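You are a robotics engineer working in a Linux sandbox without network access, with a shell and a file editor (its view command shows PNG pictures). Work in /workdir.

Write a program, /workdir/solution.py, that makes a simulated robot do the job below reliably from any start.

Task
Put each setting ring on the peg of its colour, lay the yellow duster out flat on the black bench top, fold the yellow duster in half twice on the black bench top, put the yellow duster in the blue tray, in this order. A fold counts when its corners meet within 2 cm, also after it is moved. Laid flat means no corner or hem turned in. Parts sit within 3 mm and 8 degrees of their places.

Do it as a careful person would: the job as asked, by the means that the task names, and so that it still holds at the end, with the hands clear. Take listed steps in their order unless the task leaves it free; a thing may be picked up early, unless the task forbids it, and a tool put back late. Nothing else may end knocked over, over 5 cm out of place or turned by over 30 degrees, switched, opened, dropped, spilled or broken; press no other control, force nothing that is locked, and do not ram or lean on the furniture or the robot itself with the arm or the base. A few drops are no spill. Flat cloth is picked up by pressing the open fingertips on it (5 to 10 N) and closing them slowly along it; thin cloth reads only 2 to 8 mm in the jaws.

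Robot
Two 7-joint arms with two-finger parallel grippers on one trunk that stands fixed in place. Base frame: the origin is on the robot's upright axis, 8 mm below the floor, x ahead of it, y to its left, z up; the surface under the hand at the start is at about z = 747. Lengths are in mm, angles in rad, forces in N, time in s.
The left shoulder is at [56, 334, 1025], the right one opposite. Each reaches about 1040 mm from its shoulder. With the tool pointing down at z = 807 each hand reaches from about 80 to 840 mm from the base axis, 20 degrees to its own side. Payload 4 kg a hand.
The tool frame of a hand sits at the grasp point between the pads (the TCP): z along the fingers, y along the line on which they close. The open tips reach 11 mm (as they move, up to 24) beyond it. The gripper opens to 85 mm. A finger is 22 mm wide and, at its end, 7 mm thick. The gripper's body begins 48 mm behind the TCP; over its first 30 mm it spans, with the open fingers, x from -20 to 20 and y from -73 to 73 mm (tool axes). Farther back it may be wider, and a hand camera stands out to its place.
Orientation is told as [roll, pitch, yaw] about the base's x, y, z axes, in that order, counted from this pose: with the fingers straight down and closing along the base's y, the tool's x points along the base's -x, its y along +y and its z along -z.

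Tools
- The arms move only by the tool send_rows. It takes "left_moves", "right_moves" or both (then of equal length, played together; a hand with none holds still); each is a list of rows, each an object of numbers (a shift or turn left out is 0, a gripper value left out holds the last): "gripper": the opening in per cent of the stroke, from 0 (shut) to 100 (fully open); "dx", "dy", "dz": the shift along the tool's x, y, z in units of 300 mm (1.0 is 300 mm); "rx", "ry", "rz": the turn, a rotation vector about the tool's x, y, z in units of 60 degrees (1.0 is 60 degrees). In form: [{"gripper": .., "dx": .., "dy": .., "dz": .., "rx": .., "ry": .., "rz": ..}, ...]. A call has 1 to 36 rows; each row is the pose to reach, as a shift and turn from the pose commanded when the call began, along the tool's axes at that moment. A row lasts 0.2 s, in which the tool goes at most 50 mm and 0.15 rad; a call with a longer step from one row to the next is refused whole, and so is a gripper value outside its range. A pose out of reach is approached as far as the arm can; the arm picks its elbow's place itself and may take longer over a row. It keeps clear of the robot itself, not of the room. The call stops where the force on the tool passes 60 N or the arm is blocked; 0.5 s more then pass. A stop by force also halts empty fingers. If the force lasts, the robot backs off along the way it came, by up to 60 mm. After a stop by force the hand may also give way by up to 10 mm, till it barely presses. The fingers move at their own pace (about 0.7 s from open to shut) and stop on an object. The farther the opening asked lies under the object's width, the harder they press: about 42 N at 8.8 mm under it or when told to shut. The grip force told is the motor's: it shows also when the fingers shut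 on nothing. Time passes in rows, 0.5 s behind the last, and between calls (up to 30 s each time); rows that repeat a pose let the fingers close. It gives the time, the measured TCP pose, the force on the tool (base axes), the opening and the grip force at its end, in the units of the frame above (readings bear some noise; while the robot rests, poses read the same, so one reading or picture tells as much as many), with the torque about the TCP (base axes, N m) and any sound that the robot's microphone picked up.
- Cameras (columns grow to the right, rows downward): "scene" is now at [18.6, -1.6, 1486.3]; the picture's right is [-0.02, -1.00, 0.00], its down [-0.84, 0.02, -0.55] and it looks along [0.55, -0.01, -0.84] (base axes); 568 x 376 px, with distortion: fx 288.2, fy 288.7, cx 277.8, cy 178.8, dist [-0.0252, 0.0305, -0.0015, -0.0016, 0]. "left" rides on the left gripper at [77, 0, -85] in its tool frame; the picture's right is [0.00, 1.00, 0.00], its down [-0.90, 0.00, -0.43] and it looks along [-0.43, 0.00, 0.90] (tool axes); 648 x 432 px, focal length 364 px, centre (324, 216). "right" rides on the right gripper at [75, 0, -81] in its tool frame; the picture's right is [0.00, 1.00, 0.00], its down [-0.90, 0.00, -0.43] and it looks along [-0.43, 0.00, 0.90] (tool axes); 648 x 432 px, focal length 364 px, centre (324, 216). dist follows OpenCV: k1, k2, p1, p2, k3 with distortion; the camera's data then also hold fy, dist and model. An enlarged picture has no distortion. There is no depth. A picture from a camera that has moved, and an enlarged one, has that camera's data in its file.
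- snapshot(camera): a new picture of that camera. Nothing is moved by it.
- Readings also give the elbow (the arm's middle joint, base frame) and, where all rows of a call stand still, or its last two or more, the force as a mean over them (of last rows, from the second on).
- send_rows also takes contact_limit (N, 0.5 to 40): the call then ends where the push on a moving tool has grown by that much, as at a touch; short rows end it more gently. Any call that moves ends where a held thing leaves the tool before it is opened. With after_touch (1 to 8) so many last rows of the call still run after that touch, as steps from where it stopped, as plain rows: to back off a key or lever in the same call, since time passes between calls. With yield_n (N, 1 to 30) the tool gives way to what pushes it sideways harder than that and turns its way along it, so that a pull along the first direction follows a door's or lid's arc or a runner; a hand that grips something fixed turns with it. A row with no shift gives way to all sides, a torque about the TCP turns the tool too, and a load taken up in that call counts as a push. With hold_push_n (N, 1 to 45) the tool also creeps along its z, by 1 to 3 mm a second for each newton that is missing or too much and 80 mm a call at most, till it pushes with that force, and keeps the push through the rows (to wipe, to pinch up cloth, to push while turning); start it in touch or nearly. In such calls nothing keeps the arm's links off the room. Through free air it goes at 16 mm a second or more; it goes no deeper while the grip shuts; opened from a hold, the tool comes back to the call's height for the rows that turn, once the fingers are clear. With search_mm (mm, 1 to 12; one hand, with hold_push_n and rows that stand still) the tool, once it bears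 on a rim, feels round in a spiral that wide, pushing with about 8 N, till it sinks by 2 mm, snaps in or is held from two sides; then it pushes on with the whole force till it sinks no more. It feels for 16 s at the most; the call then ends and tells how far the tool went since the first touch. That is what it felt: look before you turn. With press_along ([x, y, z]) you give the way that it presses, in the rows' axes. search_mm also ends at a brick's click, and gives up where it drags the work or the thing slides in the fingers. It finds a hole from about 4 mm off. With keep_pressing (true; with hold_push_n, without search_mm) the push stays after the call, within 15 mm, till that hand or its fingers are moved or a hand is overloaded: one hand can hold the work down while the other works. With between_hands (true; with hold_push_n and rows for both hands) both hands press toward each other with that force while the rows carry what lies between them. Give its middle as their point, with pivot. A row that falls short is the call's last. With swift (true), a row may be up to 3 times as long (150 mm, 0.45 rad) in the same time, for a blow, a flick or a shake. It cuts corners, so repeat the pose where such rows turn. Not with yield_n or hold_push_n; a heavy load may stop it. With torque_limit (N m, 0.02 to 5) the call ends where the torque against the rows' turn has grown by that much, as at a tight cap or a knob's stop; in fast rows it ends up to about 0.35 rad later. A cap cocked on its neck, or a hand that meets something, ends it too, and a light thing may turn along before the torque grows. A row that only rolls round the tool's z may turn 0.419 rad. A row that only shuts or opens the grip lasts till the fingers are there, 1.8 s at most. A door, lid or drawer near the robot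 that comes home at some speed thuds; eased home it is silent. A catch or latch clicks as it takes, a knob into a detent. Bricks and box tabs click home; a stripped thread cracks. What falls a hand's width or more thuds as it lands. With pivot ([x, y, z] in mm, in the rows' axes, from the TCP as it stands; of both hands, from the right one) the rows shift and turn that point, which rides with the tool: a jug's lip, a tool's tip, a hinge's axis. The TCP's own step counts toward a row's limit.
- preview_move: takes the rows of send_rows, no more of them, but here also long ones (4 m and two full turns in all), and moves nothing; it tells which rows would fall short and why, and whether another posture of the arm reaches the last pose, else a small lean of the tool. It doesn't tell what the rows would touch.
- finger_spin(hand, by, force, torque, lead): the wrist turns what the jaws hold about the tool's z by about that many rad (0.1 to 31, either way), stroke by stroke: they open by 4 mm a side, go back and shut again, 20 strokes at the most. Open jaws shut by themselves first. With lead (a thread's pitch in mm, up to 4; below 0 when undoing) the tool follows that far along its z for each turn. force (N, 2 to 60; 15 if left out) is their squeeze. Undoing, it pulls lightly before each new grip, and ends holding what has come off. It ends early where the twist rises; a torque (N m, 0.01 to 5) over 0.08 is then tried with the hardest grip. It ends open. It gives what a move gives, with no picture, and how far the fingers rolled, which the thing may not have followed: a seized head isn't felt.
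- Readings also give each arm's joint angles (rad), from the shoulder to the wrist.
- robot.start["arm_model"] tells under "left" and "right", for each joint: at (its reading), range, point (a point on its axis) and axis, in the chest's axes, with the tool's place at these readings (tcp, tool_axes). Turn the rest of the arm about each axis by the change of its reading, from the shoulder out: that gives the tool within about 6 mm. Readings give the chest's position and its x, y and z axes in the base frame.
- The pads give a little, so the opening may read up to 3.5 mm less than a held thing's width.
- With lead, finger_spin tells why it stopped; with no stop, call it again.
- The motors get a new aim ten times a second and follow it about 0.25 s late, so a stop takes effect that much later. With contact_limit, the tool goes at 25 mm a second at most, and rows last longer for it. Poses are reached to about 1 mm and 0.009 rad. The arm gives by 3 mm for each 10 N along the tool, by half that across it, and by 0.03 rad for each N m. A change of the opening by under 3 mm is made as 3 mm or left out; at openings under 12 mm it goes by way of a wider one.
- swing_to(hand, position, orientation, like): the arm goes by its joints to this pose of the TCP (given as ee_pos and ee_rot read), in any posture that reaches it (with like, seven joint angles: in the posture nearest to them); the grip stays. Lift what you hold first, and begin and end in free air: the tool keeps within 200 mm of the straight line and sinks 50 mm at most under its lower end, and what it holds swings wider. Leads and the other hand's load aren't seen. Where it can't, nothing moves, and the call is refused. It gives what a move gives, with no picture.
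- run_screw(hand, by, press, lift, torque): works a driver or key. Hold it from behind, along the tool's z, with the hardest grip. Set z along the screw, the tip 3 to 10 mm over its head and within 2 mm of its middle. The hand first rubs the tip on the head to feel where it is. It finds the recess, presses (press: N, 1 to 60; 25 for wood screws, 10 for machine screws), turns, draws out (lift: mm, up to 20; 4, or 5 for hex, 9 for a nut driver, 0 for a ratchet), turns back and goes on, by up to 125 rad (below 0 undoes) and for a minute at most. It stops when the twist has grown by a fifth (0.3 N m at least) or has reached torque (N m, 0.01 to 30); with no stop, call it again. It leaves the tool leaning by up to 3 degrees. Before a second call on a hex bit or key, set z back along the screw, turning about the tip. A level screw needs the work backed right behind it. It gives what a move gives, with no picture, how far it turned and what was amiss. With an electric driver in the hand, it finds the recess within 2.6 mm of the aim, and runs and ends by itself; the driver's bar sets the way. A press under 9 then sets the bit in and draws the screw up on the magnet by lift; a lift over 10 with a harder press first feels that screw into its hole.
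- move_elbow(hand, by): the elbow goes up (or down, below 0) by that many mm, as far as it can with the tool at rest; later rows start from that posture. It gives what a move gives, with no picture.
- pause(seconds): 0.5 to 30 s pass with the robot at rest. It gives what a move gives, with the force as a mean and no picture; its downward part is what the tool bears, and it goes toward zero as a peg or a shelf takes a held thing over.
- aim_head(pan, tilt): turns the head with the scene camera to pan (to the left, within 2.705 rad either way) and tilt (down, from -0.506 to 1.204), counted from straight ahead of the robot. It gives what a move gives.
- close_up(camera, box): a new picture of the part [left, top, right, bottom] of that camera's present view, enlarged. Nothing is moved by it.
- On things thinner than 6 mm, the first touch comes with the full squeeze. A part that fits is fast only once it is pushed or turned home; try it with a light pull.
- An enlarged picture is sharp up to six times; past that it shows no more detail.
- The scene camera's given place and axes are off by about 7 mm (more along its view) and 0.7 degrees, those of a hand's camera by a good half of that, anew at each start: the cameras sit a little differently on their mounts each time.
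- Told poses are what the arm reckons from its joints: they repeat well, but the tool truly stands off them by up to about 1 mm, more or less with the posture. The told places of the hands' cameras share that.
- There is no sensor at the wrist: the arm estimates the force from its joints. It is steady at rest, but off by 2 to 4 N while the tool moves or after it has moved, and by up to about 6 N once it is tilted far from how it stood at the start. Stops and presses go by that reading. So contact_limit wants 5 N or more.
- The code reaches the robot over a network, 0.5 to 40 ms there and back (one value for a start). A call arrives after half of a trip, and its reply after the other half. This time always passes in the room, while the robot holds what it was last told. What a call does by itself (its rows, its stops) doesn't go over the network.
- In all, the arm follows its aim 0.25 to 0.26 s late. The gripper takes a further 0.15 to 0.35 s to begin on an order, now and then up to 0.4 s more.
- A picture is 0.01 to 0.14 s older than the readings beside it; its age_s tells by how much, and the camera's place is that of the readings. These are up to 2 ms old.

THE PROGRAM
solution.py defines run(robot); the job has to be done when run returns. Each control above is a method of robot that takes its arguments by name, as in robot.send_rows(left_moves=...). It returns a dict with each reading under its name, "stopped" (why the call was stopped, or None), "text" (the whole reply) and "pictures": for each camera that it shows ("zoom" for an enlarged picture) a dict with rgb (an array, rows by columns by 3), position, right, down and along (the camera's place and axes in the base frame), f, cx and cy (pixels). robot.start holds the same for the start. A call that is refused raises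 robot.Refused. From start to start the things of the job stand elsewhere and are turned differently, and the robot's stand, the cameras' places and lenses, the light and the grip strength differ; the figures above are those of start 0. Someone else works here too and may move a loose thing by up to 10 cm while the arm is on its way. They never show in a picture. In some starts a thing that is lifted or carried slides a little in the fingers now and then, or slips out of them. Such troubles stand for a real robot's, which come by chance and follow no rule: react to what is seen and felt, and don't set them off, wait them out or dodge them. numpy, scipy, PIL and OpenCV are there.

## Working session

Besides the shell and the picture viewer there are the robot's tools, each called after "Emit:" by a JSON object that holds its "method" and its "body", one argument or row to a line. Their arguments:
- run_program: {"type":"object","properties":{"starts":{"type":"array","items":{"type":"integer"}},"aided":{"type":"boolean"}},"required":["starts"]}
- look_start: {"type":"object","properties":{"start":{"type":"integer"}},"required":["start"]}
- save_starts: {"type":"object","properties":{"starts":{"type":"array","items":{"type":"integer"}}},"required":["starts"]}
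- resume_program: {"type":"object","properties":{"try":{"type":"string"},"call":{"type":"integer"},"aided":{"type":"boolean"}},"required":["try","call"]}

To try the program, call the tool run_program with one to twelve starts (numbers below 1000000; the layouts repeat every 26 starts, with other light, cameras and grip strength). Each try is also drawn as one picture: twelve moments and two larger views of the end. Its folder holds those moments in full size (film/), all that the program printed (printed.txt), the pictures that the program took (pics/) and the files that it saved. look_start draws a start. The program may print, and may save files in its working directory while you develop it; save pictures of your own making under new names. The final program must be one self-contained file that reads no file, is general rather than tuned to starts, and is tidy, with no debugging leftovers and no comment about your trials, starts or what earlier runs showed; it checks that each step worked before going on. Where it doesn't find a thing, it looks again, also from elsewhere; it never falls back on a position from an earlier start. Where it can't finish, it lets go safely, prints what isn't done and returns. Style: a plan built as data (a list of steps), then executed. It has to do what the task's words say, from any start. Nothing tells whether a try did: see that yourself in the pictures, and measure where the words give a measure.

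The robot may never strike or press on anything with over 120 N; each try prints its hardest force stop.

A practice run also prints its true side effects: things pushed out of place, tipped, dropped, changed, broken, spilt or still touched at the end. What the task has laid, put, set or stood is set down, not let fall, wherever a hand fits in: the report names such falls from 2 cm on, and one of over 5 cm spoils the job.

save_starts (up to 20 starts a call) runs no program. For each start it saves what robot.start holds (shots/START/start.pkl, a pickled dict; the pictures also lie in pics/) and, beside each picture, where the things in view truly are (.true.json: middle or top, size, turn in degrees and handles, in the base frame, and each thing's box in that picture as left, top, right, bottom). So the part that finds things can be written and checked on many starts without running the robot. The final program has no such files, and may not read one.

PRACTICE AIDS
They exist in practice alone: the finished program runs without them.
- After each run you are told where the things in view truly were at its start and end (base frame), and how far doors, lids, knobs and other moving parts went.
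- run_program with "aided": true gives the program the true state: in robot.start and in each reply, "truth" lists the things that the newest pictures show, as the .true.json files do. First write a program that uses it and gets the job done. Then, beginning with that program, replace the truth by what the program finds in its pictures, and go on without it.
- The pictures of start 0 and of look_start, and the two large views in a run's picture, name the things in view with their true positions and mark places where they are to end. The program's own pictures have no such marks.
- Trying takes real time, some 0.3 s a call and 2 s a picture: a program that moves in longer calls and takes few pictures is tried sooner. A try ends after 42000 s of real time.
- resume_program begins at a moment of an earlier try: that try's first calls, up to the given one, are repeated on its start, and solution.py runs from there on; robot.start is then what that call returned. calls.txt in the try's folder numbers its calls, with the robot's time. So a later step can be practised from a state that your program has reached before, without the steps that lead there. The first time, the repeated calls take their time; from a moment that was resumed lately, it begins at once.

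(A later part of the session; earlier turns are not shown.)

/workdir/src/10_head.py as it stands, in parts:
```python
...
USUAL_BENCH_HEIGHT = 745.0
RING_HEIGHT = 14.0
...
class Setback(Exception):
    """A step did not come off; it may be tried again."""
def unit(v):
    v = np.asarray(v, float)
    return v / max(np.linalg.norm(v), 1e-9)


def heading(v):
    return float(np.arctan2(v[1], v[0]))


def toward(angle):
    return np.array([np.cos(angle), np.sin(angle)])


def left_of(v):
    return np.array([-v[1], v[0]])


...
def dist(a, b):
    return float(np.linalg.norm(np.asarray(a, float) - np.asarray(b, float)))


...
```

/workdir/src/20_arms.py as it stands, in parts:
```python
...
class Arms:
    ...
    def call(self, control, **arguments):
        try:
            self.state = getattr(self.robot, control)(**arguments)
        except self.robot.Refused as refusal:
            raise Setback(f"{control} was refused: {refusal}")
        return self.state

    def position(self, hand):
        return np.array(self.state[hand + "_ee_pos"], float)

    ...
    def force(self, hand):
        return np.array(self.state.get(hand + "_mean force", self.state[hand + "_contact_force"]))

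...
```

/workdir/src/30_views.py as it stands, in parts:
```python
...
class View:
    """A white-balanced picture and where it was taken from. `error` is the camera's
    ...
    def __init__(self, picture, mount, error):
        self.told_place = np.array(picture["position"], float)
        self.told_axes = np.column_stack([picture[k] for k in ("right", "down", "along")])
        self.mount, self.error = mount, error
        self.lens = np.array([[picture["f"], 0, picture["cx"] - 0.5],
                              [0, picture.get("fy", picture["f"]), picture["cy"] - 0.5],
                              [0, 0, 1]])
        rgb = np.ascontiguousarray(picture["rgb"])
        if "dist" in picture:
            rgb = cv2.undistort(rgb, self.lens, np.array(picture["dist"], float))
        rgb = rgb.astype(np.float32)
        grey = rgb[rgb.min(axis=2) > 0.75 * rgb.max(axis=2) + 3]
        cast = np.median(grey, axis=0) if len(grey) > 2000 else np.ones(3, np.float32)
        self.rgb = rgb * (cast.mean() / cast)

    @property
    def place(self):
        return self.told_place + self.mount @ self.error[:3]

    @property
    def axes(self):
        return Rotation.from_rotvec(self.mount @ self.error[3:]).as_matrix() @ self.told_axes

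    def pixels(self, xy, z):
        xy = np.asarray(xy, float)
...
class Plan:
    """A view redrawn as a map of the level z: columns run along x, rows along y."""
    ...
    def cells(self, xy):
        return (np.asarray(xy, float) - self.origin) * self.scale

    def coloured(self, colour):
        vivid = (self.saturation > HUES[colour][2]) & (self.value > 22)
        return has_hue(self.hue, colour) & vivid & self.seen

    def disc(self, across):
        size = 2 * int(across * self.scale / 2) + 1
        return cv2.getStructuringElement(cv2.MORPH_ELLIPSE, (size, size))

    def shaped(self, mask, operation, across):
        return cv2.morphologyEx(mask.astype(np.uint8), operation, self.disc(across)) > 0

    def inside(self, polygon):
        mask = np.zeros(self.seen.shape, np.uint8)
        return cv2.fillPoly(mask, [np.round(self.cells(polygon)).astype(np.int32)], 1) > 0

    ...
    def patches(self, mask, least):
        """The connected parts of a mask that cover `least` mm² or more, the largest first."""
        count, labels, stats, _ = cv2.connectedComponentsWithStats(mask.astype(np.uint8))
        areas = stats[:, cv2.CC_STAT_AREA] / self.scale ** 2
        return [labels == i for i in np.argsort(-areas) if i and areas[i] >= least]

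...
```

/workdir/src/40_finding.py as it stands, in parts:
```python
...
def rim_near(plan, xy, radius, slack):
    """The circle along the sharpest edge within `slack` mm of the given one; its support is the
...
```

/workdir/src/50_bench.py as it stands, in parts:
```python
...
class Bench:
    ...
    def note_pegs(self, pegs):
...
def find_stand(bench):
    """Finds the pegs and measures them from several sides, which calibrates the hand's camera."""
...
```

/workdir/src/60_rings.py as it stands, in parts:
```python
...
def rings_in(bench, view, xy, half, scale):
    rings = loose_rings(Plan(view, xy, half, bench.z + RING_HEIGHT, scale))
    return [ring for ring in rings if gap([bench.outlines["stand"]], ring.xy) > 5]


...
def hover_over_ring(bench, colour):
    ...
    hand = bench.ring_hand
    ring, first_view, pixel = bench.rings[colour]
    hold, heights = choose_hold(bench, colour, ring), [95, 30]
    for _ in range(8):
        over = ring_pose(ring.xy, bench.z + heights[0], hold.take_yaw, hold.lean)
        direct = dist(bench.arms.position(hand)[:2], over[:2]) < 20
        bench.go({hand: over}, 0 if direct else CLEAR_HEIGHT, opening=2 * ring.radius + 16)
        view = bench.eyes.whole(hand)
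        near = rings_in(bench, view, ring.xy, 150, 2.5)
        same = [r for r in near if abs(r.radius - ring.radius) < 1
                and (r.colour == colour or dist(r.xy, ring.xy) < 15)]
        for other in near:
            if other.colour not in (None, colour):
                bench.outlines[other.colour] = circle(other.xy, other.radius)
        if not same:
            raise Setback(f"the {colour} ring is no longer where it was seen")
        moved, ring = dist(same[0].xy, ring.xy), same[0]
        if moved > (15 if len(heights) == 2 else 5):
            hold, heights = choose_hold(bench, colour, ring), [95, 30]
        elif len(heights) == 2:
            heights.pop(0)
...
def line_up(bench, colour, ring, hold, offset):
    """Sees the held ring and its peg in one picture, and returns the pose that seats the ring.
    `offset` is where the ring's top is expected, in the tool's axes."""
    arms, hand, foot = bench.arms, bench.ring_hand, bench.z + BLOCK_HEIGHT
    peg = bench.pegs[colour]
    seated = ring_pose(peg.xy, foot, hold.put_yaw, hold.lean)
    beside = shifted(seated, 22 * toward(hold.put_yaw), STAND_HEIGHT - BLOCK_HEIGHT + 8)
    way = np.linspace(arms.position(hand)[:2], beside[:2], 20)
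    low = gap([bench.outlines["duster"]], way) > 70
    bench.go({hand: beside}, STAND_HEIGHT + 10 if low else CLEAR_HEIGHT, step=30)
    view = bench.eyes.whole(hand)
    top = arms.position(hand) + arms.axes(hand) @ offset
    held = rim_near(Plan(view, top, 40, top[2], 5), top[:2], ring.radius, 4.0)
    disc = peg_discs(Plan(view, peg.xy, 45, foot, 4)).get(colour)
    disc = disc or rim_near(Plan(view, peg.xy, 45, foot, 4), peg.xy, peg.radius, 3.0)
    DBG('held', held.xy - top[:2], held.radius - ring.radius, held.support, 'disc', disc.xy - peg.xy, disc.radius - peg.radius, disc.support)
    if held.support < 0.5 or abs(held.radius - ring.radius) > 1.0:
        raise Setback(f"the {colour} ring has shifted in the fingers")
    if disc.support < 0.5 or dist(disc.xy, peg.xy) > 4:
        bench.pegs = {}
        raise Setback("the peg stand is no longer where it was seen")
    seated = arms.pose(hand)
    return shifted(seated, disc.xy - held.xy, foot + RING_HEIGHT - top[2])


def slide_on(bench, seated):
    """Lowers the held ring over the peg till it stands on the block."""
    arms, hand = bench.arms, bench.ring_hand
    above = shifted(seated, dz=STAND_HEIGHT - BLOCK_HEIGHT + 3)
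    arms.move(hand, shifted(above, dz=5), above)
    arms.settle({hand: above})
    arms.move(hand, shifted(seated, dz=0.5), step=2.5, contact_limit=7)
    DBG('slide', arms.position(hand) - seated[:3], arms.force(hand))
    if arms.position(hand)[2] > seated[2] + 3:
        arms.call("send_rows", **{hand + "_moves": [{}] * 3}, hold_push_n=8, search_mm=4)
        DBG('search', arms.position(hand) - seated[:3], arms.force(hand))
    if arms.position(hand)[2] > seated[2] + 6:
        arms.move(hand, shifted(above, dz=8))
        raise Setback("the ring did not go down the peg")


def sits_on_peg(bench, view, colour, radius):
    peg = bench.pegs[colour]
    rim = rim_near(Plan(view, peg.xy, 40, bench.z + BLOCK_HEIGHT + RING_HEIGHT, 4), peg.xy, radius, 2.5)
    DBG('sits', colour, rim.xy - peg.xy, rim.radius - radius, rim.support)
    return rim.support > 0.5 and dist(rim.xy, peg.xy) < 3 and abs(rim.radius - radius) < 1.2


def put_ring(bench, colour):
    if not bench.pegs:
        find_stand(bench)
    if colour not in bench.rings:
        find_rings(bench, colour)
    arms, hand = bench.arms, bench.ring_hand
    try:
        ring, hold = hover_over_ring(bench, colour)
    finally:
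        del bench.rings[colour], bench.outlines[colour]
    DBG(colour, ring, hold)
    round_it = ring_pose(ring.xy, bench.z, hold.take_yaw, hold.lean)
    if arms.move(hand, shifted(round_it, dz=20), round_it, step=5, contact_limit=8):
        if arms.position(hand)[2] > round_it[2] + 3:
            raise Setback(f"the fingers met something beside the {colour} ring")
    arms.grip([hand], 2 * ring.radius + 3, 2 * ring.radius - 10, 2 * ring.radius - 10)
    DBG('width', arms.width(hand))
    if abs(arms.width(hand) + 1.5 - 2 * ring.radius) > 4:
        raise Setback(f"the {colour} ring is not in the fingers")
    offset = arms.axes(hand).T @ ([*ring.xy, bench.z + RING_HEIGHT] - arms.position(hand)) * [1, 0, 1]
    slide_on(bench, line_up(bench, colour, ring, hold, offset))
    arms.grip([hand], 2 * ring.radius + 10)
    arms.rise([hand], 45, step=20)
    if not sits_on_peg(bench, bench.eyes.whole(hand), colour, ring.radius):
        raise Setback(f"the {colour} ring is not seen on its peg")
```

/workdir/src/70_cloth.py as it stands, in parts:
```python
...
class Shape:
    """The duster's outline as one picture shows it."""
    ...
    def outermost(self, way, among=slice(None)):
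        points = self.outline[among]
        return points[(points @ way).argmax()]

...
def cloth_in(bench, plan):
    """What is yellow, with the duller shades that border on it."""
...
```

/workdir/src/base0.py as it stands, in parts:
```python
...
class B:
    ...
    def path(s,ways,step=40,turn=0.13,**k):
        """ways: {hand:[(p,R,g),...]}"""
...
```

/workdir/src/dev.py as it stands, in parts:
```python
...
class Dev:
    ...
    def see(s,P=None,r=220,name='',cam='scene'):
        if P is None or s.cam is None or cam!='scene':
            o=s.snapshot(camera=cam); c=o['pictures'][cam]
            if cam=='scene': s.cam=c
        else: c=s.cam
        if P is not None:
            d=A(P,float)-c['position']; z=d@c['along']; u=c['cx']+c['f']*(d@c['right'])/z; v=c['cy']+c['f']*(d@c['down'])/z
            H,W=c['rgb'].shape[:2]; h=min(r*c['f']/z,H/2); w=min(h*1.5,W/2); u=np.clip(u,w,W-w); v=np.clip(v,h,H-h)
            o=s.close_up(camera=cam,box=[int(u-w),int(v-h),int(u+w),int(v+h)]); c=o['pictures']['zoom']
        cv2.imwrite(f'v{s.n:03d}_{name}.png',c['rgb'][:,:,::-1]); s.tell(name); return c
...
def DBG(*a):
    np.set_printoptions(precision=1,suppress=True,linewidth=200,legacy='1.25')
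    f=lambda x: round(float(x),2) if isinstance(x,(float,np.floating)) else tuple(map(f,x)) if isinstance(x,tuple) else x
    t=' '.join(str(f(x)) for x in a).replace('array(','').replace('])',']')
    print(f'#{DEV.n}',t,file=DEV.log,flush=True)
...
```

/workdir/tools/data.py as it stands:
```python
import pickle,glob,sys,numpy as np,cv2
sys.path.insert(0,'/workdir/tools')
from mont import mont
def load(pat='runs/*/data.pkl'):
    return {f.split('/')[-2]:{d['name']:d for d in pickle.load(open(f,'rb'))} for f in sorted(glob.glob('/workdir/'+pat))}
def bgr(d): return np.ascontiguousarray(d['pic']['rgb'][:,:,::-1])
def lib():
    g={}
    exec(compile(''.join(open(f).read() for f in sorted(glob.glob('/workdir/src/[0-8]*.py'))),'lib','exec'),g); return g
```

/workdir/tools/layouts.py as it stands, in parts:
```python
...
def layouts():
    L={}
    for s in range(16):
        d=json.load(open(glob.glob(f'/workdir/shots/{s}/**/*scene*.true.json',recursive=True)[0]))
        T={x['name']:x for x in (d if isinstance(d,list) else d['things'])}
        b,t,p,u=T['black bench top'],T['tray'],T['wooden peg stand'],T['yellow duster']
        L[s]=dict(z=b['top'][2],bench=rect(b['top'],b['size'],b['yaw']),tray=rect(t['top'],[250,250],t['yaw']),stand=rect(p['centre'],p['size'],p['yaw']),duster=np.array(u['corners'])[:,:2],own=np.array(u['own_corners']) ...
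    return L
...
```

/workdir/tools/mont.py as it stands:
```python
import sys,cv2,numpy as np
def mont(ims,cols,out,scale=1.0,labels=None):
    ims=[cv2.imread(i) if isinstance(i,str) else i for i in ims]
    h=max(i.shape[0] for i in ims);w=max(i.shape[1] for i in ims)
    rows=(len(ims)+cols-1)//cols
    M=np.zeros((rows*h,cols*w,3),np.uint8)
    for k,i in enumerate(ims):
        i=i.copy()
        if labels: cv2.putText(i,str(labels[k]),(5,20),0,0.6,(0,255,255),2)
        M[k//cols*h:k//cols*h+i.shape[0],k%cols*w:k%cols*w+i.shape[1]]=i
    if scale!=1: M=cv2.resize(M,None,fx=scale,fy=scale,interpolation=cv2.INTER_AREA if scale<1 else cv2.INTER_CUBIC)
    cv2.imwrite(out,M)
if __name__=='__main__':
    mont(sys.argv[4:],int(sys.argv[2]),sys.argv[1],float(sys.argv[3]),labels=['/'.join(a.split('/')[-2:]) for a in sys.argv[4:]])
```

View /workdir/tmp/a.png

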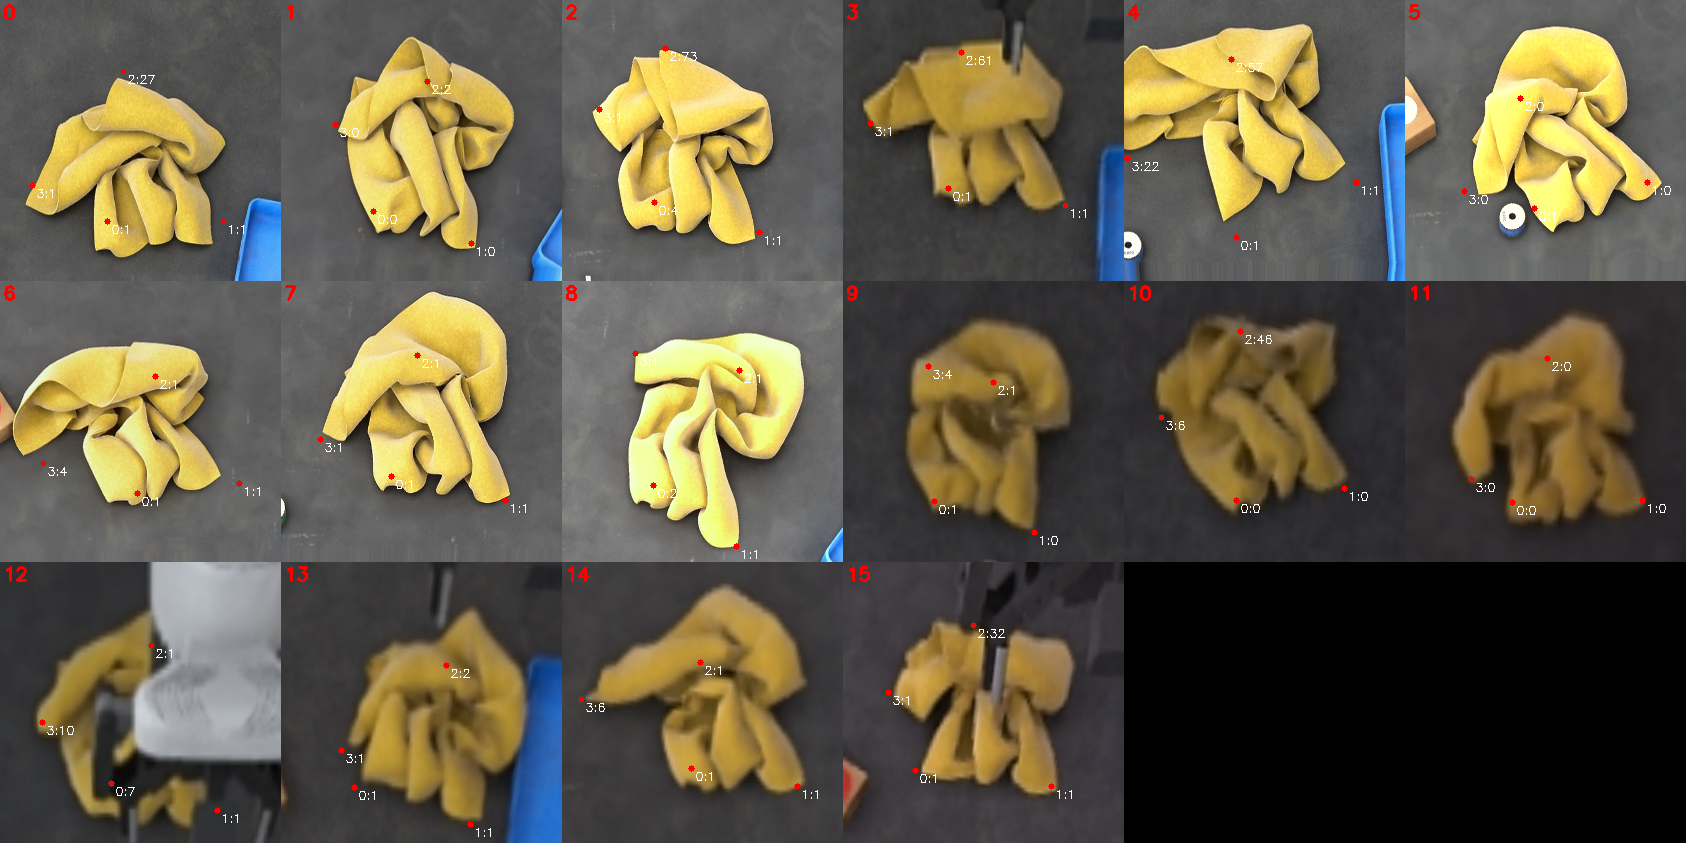

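```bash
cd /workdir && ls runs/039_start5/pics | sed -n 1,70p | grep png | tr '\n' ' '; cat runs/039_start5/pics/020*.json | head -c 600; echo; sed -n '/STEP put_ring green/,/STEP put_ring red/p' runs/039_start7/log.txt | cut -c1-150 | head -14; grep -h -E '^#[0-9]+ (held|slide|search)' runs/03[6-9]*/log.txt | awk '{print}' | grep held | awk '{gsub(/[\[\]]/," "); print $5}' | sort -n | tr '\n' ' '
```

```text
000_left.png 000_right.png 000_scene.png 006_scene.png 007_scene.png 019_zoom.png 020_zoom.png 023_left.png 025_left.png 028_left.png 030_left.png 033_left.png 037_scene.png 038_zoom.png 039_zoom.png 040_zoom.png 041_zoom.png 043_left.png 046_left.png 048_zoom.png 049_zoom.png 052_left.png 054_left.png 056_zoom.png 057_zoom.png 060_left.png 062_left.png 067_left.png 077_left.png 079_left.png 082_left.png 087_left.png 089_zoom.png 090_zoom.png 093_left.png {"position": [21.6, 0.1, 1489.7], "right": [0.0005, -1.0, 0.0], "down": [-0.8123, -0.0004, -0.5832], "along": [0.5832, 0.0003, -0.8123], "f": 1429.5, "cx": 543.5, "cy": 344.0, "age_s": 0.039}
#60 STEP put_ring green
>> 61 send_ 11 2s t96.7 | l [649.2, 96.2, 865.1] y158 F[-1.0, 0.5, -0.2] w47.5 e200 j0.0
>> 62 snapshot {'camera': 'left'}
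>> 63 send_ 4 1s t98.3 | l [650.4, 95.8, 800.3] y159 F[-1.9, 2.7, -1.9] w47.5 e194 j0.0
>> 64 snapshot {'camera': 'left'}
#64 SETBACK the green ring is no longer where it was seen
#64 STEP put_ring green
>> 65 send_ 15 3s t102.3 | l [330.2, 402.5, 1027.9] y180 F[-1.1, 0.9, -1.7] w47.5 e337 j0.3
>> 66 close_up {'camera': 'scene', 'box': [99, 88, 255, 191]}
>> 67 send_ 15 3s t106.3 | l [728.4, 96.3, 866.7] y161 F[-0.7, 1.0, -0.4] w47.5 e207 j0.1
>> 68 snapshot {'camera': 'left'}
>> 69 send_ 4 1s t108.0 | l [729.2, 96.3, 800.3] y160 F[-1.4, 2.3, -0.5] w47.5 e202 j0.1
>> 70 snapshot {'camera': 'left'}
#70 green ([733.3,  94.2], 15.67, 4.5, 'green') (0.2, 2.8, 3.77)
-0.98 -0.87 -0.68 -0.68 -0.65 -0.64 -0.63 -0.61 -0.6 -0.55 -0.55 -0.54 -0.53 -0.51 -0.5 -0.49 -0.49 -0.47 -0.46 -0.45 -0.45 -0.42 -0.4 -0.37 -0.37 -0.29 -0.25 -0.21 -0.2 -0.19 -0.19 -0.15 -0.14 -0.14 -0.12 -0.12 -0.11 -0.1 -0.08 -0.08 -0.08 -0.05 -0.05 -0.03 -0.03 -0.02 -0.01 0.02 
```

```bash
cd /workdir && P=runs/039_start5/pics; python3 tools/mont.py tmp/a.png 3 0.9 $P/043_left.png $P/046_left.png $P/062_left.png $P/067_left.png $P/077_left.png $P/087_left.png;  grep -h -E '^#[0-9]+ (held|slide|search)' runs/03[6-9]*/log.txt | awk '{gsub(/[\[\]]/," "); if($2=="held") printf "\n%s %s %s", $3,$4,$5; else printf " %s:%s", $2,$5}' | sort -k3 -n | tr '\n' '|'
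```

```text
-0.1 -0.1 -0.98 slide:-0.1|1.4 -1. -0.87 slide:4. search:-1.2|-0.5 -0.5 -0.68 slide:0.5|-0.5 0.5 -0.68 slide:0.2|-0. -0.1 -0.65 slide:0.8|-0.6 0.4 -0.64 slide:0.1|-0.4 -0.4 -0.63 slide:0.5|-0.7 -0.6 -0.61 slide:0.6|-0.4 -0.3 -0.6 slide:0.|-0.7 -0.8 -0.55 slide:0.9|1. -0.7 -0.55 slide:2.1|-0.2 -0.2 -0.54 slide:-0.|-1. -0.1 -0.53 slide:0.6|-0.2 -0.3 -0.51 slide:0.2|-0.6 -0.1 -0.5 slide:0.6|-0.3 0. -0.49 slide:0.4|-0.6 -0.2 -0.49 slide:0.4|-0. 0.2 -0.47 slide:0.8|-0.2 -0.2 -0.46 slide:0.5|-0.1 -0.4 -0.45 slide:0.2|-0.5 -0.4 -0.45 slide:0.5|-0.1 -0.4 -0.42 slide:0.4|-0.3 -0.3 -0.4 slide:0.7|-0.4 0.1 -0.37 slide:1.1|-0.6 -0.4 -0.37 slide:0.1|0.7 0.3 -0.29 slide:1.|-0.1 0.2 -0.25 slide:0.6|0.1 -0. -0.21 slide:0.3|-0.3 0.2 -0.2 slide:-0.1|-0.6 -0.2 -0.19 slide:0.|0.3 0.4 -0.19 slide:0.2|0.2 0.1 -0.15 slide:0.5|-0.2 0.4 -0.14 slide:0.5|0.2 0.1 -0.14 slide:0.3|-0.1 -0.1 -0.12 slide:0.|0.1 -0.1 -0.12 slide:0.1|-0.1 0.1 -0.11 slide:0.9|0.1 -0.2 -0.1 slide:0.6|-0.1 -0.4 -0.08|-0.3 0.1 -0.08 slide:2.5|0. 0.1 -0.08 slide:0.1|-0.1 0.4 -0.05 slide:0.2|-1.5 -0.8 -0.05 slide:0.9|-0.1 0. -0.03 slide:0.1|0.1 -0.4 -0.03 slide:0.8|-0.2 0.4 -0.02 slide:0.5|-0.6 0.2 -0.01 slide:0.5||-0.1 0.2 0.02 slide:-0.3|
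```

View /workdir/tmp/a.png

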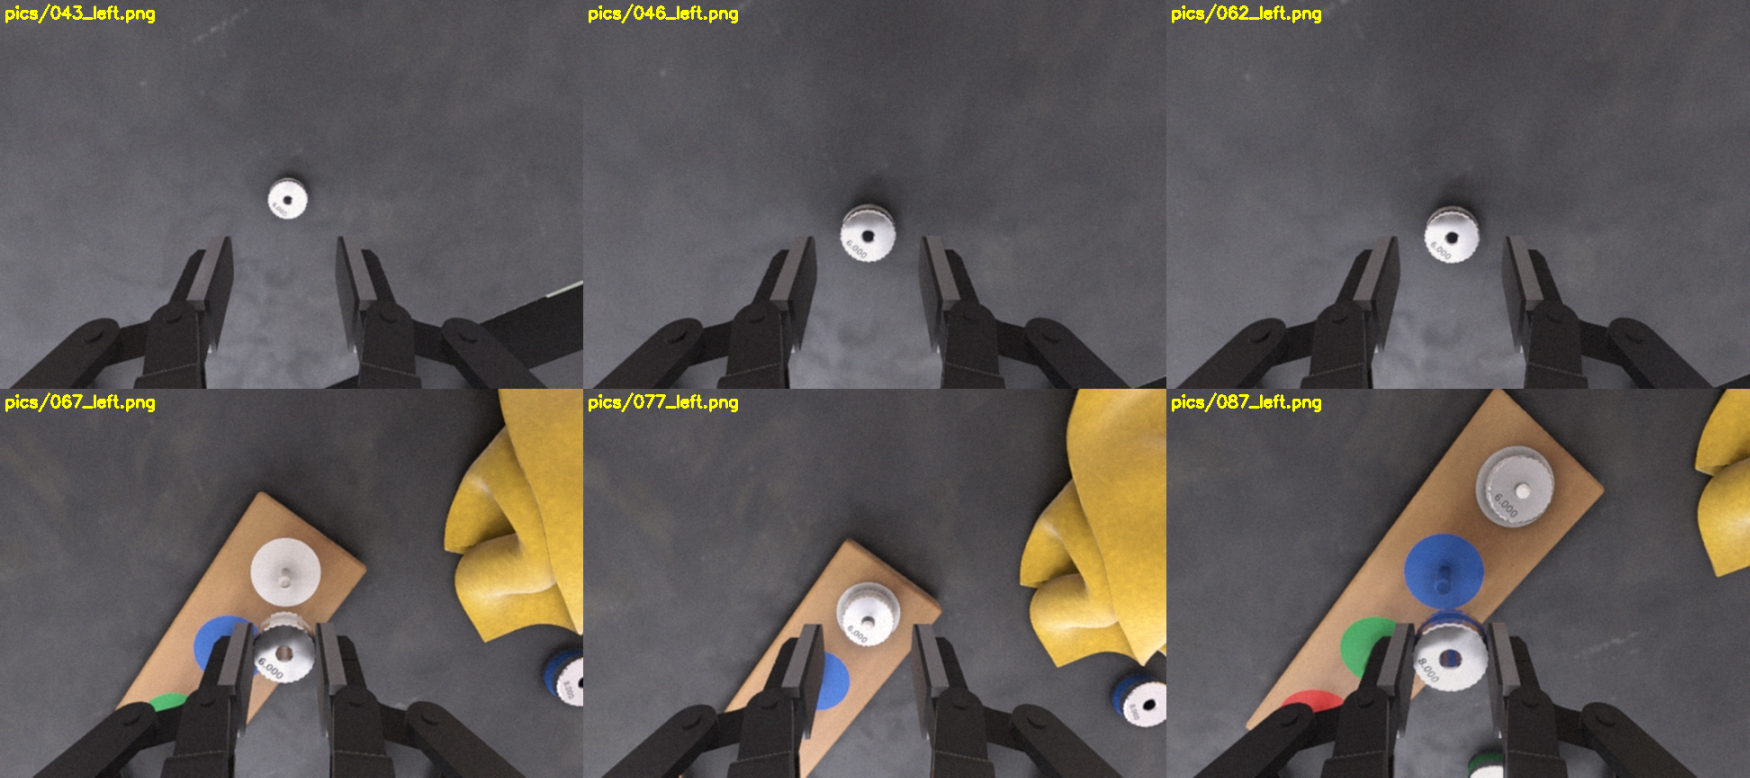

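```bash
cd /workdir && python3 - <<'E'
p='src/60_rings.py'; s=open(p).read()
old=s[s.index("        near = rings_in(bench, view, ring.xy, 150, 2.5)"):s.index("        for other in near:")]
new='''        near = rings_in(bench, view, ring.xy, 150, 2.5)
        rim = rim_near(Plan(view, ring.xy, 40, bench.z + RING_HEIGHT, 4), ring.xy, ring.radius, 3.0)
        same = [r for r in near if r.colour == colour or dist(r.xy, ring.xy) < 15]
        same = [r for r in same + [rim] * (rim.support > 0.6) if abs(r.radius - ring.radius) < 1]
'''
s=s.replace(old,new)
s=s.replace("abs(held.radius - ring.radius) > 1.0","abs(held.radius - ring.radius) > 1.5")
s=s.replace('''    if disc.support < 0.5 or dist(disc.xy, peg.xy) > 4:
        bench.pegs = {}
        raise Setback("the peg stand is no longer where it was seen")
''','''    if disc.support < 0.5 or dist(disc.xy, peg.xy) > 12:
        raise Setback("the peg stand is no longer where it was seen")
    bench.note_pegs({c: p._replace(xy=p.xy + disc.xy - peg.xy) for c, p in bench.pegs.items()})
''')
s=s.replace('''    if arms.position(hand)[2] > seated[2] + 3:
        arms.call("send_rows", **{hand + "_moves": [{}] * 3}, hold_push_n=8, search_mm=4)
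        DBG('search', arms.position(hand) - seated[:3], arms.force(hand))
    if arms.position(hand)[2] > seated[2] + 6:
''','''    short = arms.position(hand)[2] - seated[2]
    if short > 2:
        search = {"search_mm": 4} if short > 14 else {}
        arms.call("send_rows", **{hand + "_moves": [{}] * 5}, hold_push_n=8, **search)
        DBG('search', arms.position(hand) - seated[:3], arms.force(hand))
    if arms.position(hand)[2] > seated[2] + 12:
''')
s=s.replace("peg.xy, radius, 2.5)","peg.xy, radius, 3.5)").replace("dist(rim.xy, peg.xy) < 3 and","dist(rim.xy, peg.xy) < 6 and")
s=s.replace('''    if not bench.pegs:
        find_stand(bench)
''','')
open(p,'w').write(s)
E
cat > tmp/t1.py <<'E'
import sys; sys.path.insert(0,'tools')
from data import *
from layouts import layouts
g=lib(); globals().update({k:v for k,v in g.items() if not k.startswith('__')}); D=load(); L=layouts(); ims=[]
exec(open('tmp/heapspots.py').read())
class B: pass
for s in range(16):
    if s==12: continue
    k=f'027_start{s}'
    pic=D[k]['z_yellow duster']['pic'] if k in D else pickle.load(open(f'shots/{s}/start.pkl','rb'))['pictures']['scene']
    v=View(pic,np.eye(3),np.zeros(6)); l=L[s]; mid=l['duster'].mean(0)+[25,0]
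    p=Plan(v,mid,190,l['z']+2); b=B(); b.outlines={'stand':l['stand']}; b.z=l['z']
    sh=Shape(p,p.patches(cloth_in(b,p),6000)[0])
    im=np.uint8(np.clip(p.rgb,0,255))[:,:,::-1].transpose(1,0,2)[::-1,::-1].copy(); n=len(im)
    f=lambda xy:(int(n-1-p.cells(xy)[1]),int(n-1-p.cells(xy)[0]))
    for xy,ridge in heap_spots(sh):
        u=toward(ridge); w=left_of(u)
        for sg in(-1,1): cv2.line(im,f(xy+sg*20*w-11*u),f(xy+sg*20*w+11*u),(0,0,255),2)
    im=im[110:350,30:-30]; cv2.putText(im,str(s),(3,18),0,0.6,(0,0,255),2); ims.append(im)
cv2.imwrite('tmp/a.png',np.vstack([np.hstack(ims[i:i+5]) for i in range(0,15,5)]))
E
cat > tmp/heapspots.py <<'E'
def heap_spots(shape, back=42, inset=15):
    right = shape.outermost(unit([-1, -0.6]))
    spacing = np.linalg.norm(shape.outline - right, axis=1)
    left = shape.outermost(unit([-1, 0.25]), (spacing > 80) & (spacing < 180))
    across = unit(left - right); ahead = -left_of(across)
    grid = shape.plan.grid
    near = shape.mask & (np.abs((grid - right) @ ahead - back + 10) < 30)
    near = shape.plan.patches(shape.plan.shaped(near, cv2.MORPH_OPEN, 12), 900)
    line = grid[np.any(near, axis=0) & (np.abs((grid - right) @ ahead - back) < 1)]
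    return [(line[(side * line @ across).argmax()] - side * inset * across, heading(across)) for side in (1, -1)]
E
python3 tmp/t1.py
```

```text
Traceback (most recent call last):
  File "/workdir/tmp/t1.py", line 13, in <module>
    sh=Shape(p,p.patches(cloth_in(b,p),6000)[0])
               ~~~~~~~~~~~~~~~~~~~~~~~~~~~~~^^^
IndexError: list index out of range
```

View /workdir/tmp/a.png

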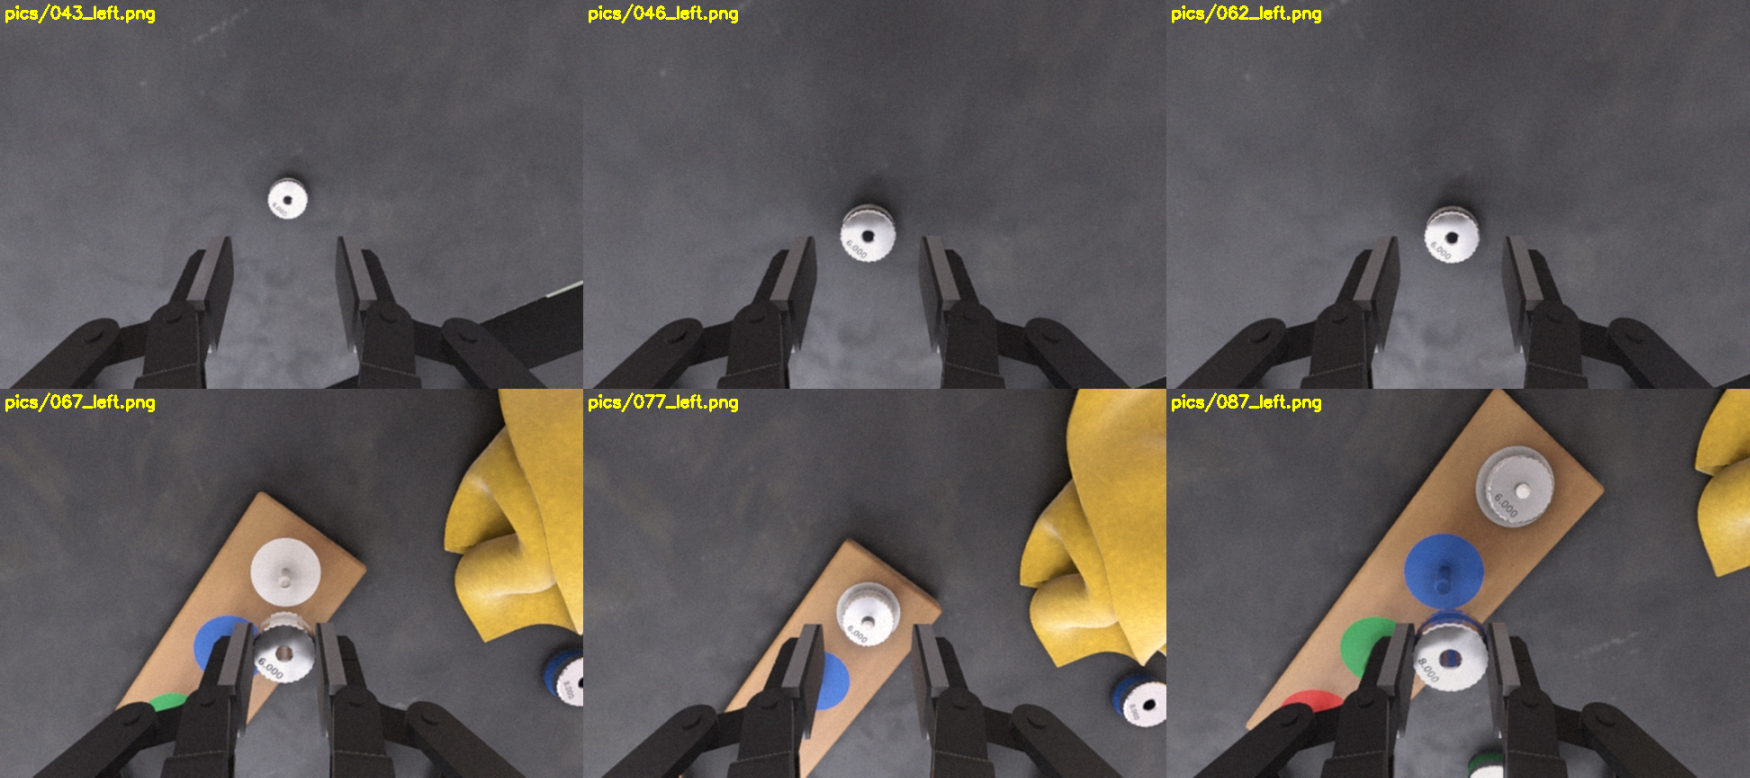

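```bash
cd /workdir && python3 - <<'E'
import sys; sys.path.insert(0,'tools')
from data import *
from layouts import layouts
g=lib(); globals().update({k:v for k,v in g.items() if not k.startswith('__')}); D=load(); L=layouts()
for s in range(16):
  k=f'027_start{s}'
  for nm,pic in ([('zoom',D[k]['z_yellow duster']['pic']),('hand',D[k]['heap']['pic'])] if k in D else [])+[('whole',pickle.load(open(f'shots/{s}/start.pkl','rb'))['pictures']['scene'])]:
    v=View(pic,np.eye(3),np.zeros(6)); l=L[s]; mid=l['duster'].mean(0)+[25,0]
    p=Plan(v,mid,110,l['z']+2); m=p.shaped(p.coloured('warm'),cv2.MORPH_ERODE,6)
    q=Plan(v,l['stand'].mean(0),130,l['z']+18); w=q.inside(l['stand'])&q.shaped(q.coloured('warm'),cv2.MORPH_ERODE,4)
    print(s,nm,'hue',np.percentile(p.hue[m],[2,50,98]).round(),'sat',np.percentile(p.saturation[m],[2,50,98]).round(2),'val',np.percentile(p.value[m],[2,50,98]).round(), 'wood',(np.percentile(q.hue[w],[2,50,98]).round(),np.percentile(q.saturation[w],[2,50,98]).round(2)) if w.any() else '')
E
```

```text
0 zoom hue [40. 45. 50.] sat [0.38 0.62 0.72] val [ 89. 223. 247.] wood 
0 hand hue [39. 44. 48.] sat [0.42 0.66 0.79] val [ 90. 181. 220.] wood (array([30., 32., 34.]), array([0.38, 0.41, 0.45]))
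0 whole hue [33. 40. 43.] sat [0.31 0.55 0.72] val [ 38. 108. 153.] wood (array([17., 28., 42.]), array([0.31, 0.43, 0.58]))
1 zoom hue [38. 45. 52.] sat [0.39 0.58 0.71] val [ 87. 224. 246.] wood 
1 hand hue [38. 44. 53.] sat [0.36 0.64 0.75] val [110. 208. 241.] wood (array([28., 33., 38.]), array([0.29, 0.41, 0.58]))
1 whole hue [37. 42. 44.] sat [0.36 0.62 0.75] val [ 48. 134. 178.] wood (array([20., 30., 42.]), array([0.31, 0.46, 0.58]))
2 zoom hue [38. 46. 56.] sat [0.36 0.6  0.71] val [ 94. 248. 254.] wood (array([28., 32., 37.]), array([0.38, 0.46, 0.52]))
2 hand hue [40. 45. 58.] sat [0.38 0.67 0.74] val [157. 247. 259.] wood (array([30., 36., 43.]), array([0.35, 0.38, 0.45]))
2 whole hue [35. 40. 43.] sat [0.37 0.63 0.77] val [ 60. 148. 187.] wood (array([18., 27., 41.]), array([0.33, 0.46, 0.58]))
3 whole hue [37. 42. 44.] sat [0.36 0.64 0.74] val [ 61. 169. 199.] wood (array([20., 30., 40.]), array([0.33, 0.5 , 0.63]))
4 zoom hue [40. 46. 55.] sat [0.4  0.61 0.72] val [ 86. 233. 254.] wood 
4 hand hue [38. 45. 59.] sat [0.4  0.68 0.75] val [115. 234. 250.] wood (array([30., 33., 37.]), array([0.37, 0.44, 0.47]))
4 whole hue [33. 39. 42.] sat [0.39 0.63 0.77] val [ 52. 129. 171.] wood (array([17., 27., 40.]), array([0.34, 0.46, 0.58]))
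5 zoom hue [40. 48. 61.] sat [0.35 0.59 0.71] val [114. 257. 261.] wood (array([31., 33., 40.]), array([0.38, 0.45, 0.49]))
5 hand hue [38. 43. 48.] sat [0.42 0.65 0.75] val [110. 199. 237.] wood (array([29., 31., 34.]), array([0.39, 0.43, 0.46]))
5 whole hue [34. 39. 42.] sat [0.4  0.63 0.73] val [ 57. 145. 181.] wood (array([17., 25., 41.]), array([0.3 , 0.41, 0.54]))
6 zoom hue [37. 48. 62.] sat [0.31 0.56 0.75] val [ 80. 230. 240.] wood (array([29., 35., 47.]), array([0.38, 0.5 , 0.74]))
6 hand hue [39. 47. 59.] sat [0.36 0.61 0.74] val [134. 235. 240.] wood (array([28., 37., 47.]), array([0.26, 0.35, 0.53]))
6 whole hue [31. 38. 42.] sat [0.32 0.53 0.73] val [ 42. 124. 174.] wood (array([17., 27., 39.]), array([0.32, 0.49, 0.74]))
7 zoom hue [38. 46. 56.] sat [0.35 0.56 0.72] val [ 92. 238. 249.] wood 
7 hand hue [39. 45. 54.] sat [0.41 0.64 0.75] val [125. 224. 242.] wood 
7 whole hue [37. 41. 44.] sat [0.39 0.64 0.76] val [ 55. 138. 174.] wood (array([20., 30., 39.]), array([0.35, 0.5 , 0.58]))
8 zoom hue [35. 46. 65.] sat [0.34 0.54 0.74] val [ 68. 239. 255.] wood 
8 hand hue [39. 46. 63.] sat [0.39 0.59 0.78] val [121. 230. 250.] wood (array([42., 59., 67.]), array([0.2 , 0.21, 0.35]))
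8 whole hue [28. 37. 40.] sat [0.32 0.6  0.76] val [ 58. 167. 210.] wood (array([17., 24., 38.]), array([0.31, 0.44, 0.53]))
9 whole hue [35. 40. 43.] sat [0.35 0.61 0.75] val [ 58. 132. 171.] wood (array([17., 27., 45.]), array([0.28, 0.46, 0.61]))
10 whole hue [33. 40. 43.] sat [0.33 0.6  0.8 ] val [ 50. 117. 159.] wood (array([18., 26., 42.]), array([0.34, 0.45, 0.55]))
11 whole hue [27. 37. 39.] sat [0.34 0.64 0.82] val [ 41. 124. 165.] wood (array([15., 23., 43.]), array([0.31, 0.45, 0.57]))
12 whole hue [39. 43. 45.] sat [0.33 0.57 0.71] val [ 54. 135. 176.] wood (array([16., 29., 47.]), array([0.27, 0.4 , 0.56]))
13 whole hue [37. 42. 44.] sat [0.37 0.63 0.75] val [ 65. 150. 192.] wood (array([19., 30., 44.]), array([0.31, 0.46, 0.6 ]))
14 whole hue [36. 40. 43.] sat [0.37 0.63 0.73] val [ 59. 167. 203.] wood (array([17., 28., 45.]), array([0.29, 0.45, 0.57]))
15 whole hue [30. 38. 41.] sat [0.32 0.6  0.77] val [ 52. 157. 209.] wood (array([18., 26., 39.]), array([0.31, 0.45, 0.53]))
```

```bash
cd /workdir && python3 - <<'E'
p='src/30_views.py'; s=open(p).read()
old=s[s.index("        rgb = rgb.astype(np.float32)\n"):s.index("    @property\n    def place")]
new='''        self.rgb = np.float32(rgb / self.colour_cast(rgb))

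    def colour_cast(self, rgb):
        """The tint that the colourless bench top has in this picture."""
        rows, columns = np.mgrid[:rgb.shape[0]:3, :rgb.shape[1]:3]
        rays = np.dstack([columns, rows, np.ones_like(rows)]) @ np.linalg.inv(self.lens).T @ self.axes.T
        xy = self.place[:2] + rays[..., :2] * (USUAL_BENCH_HEIGHT - self.place[2]) / np.minimum(rays[..., 2:], -0.01)
        samples = cv2.blur(np.float32(rgb), (3, 3))[::3, ::3][(np.abs(xy - (660, -50)) < (340, 450)).all(axis=2)]
        grey = samples[samples.min(axis=1) > 0.7 * samples.max(axis=1) + 3]
        return np.median(grey / grey.mean(axis=1, keepdims=True), axis=0) if len(grey) > 200 else np.ones(3)

'''
s=s.replace(old,new); open(p,'w').write(s)
E
cat > tmp/t2.py <<'E'
import sys; sys.path.insert(0,'tools')
from data import *
from layouts import layouts
g=lib(); globals().update({k:v for k,v in g.items() if not k.startswith('__')}); D=load(); L=layouts()
out={}
for s in range(16):
  k=f'027_start{s}'
  for nm,pic in ([('zoom',D[k]['z_yellow duster']['pic']),('hand',D[k]['heap']['pic'])] if k in D else [])+[('whole',pickle.load(open(f'shots/{s}/start.pkl','rb'))['pictures']['scene'])]:
    v=View(pic,np.eye(3),np.zeros(6)); l=L[s]; mid=l['duster'].mean(0)+[25,0]
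    p=Plan(v,mid,110,l['z']+2); m=p.shaped(p.coloured('warm'),cv2.MORPH_ERODE,6)
    q=Plan(v,l['stand'].mean(0),130,l['z']+18); w=q.inside(l['stand'])&q.shaped(q.coloured('warm'),cv2.MORPH_ERODE,4)
    out.setdefault(nm,[]).append(f"{np.median(p.hue[m]):.0f}/{np.median(q.hue[w]) if w.any() else 0:.0f}")
for k,v in out.items(): print(k,*v)
E
python3 tmp/t2.py; python3 tmp/t1.py
```

```text
zoom 45/0 45/0 46/32 45/0 48/32 48/36 46/0 46/0
hand 44/32 44/32 45/35 45/32 44/32 47/37 45/0 46/55
whole 42/30 42/31 43/31 43/30 42/31 42/31 42/32 42/31 43/31 42/30 42/30 43/31 42/30 43/32 43/31 43/32
```

View /workdir/tmp/a.png

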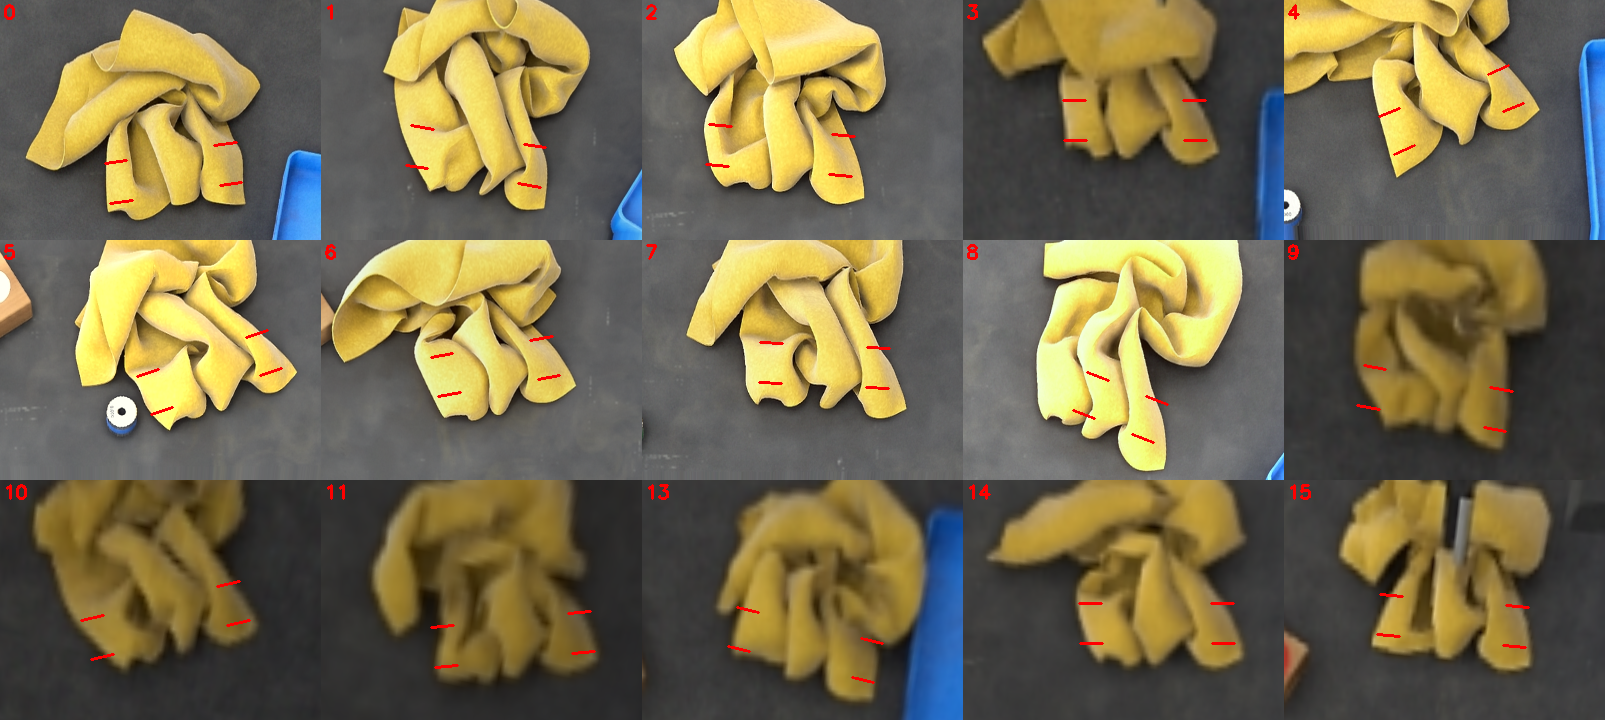

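```bash
cd /workdir && python3 tools/mont.py tmp/a.png 3 0.9 runs/038_start1/pics/007_scene.png runs/039_start0/pics/007_scene.png runs/039_start7/pics/007_scene.png
```

```text
(no output)
```

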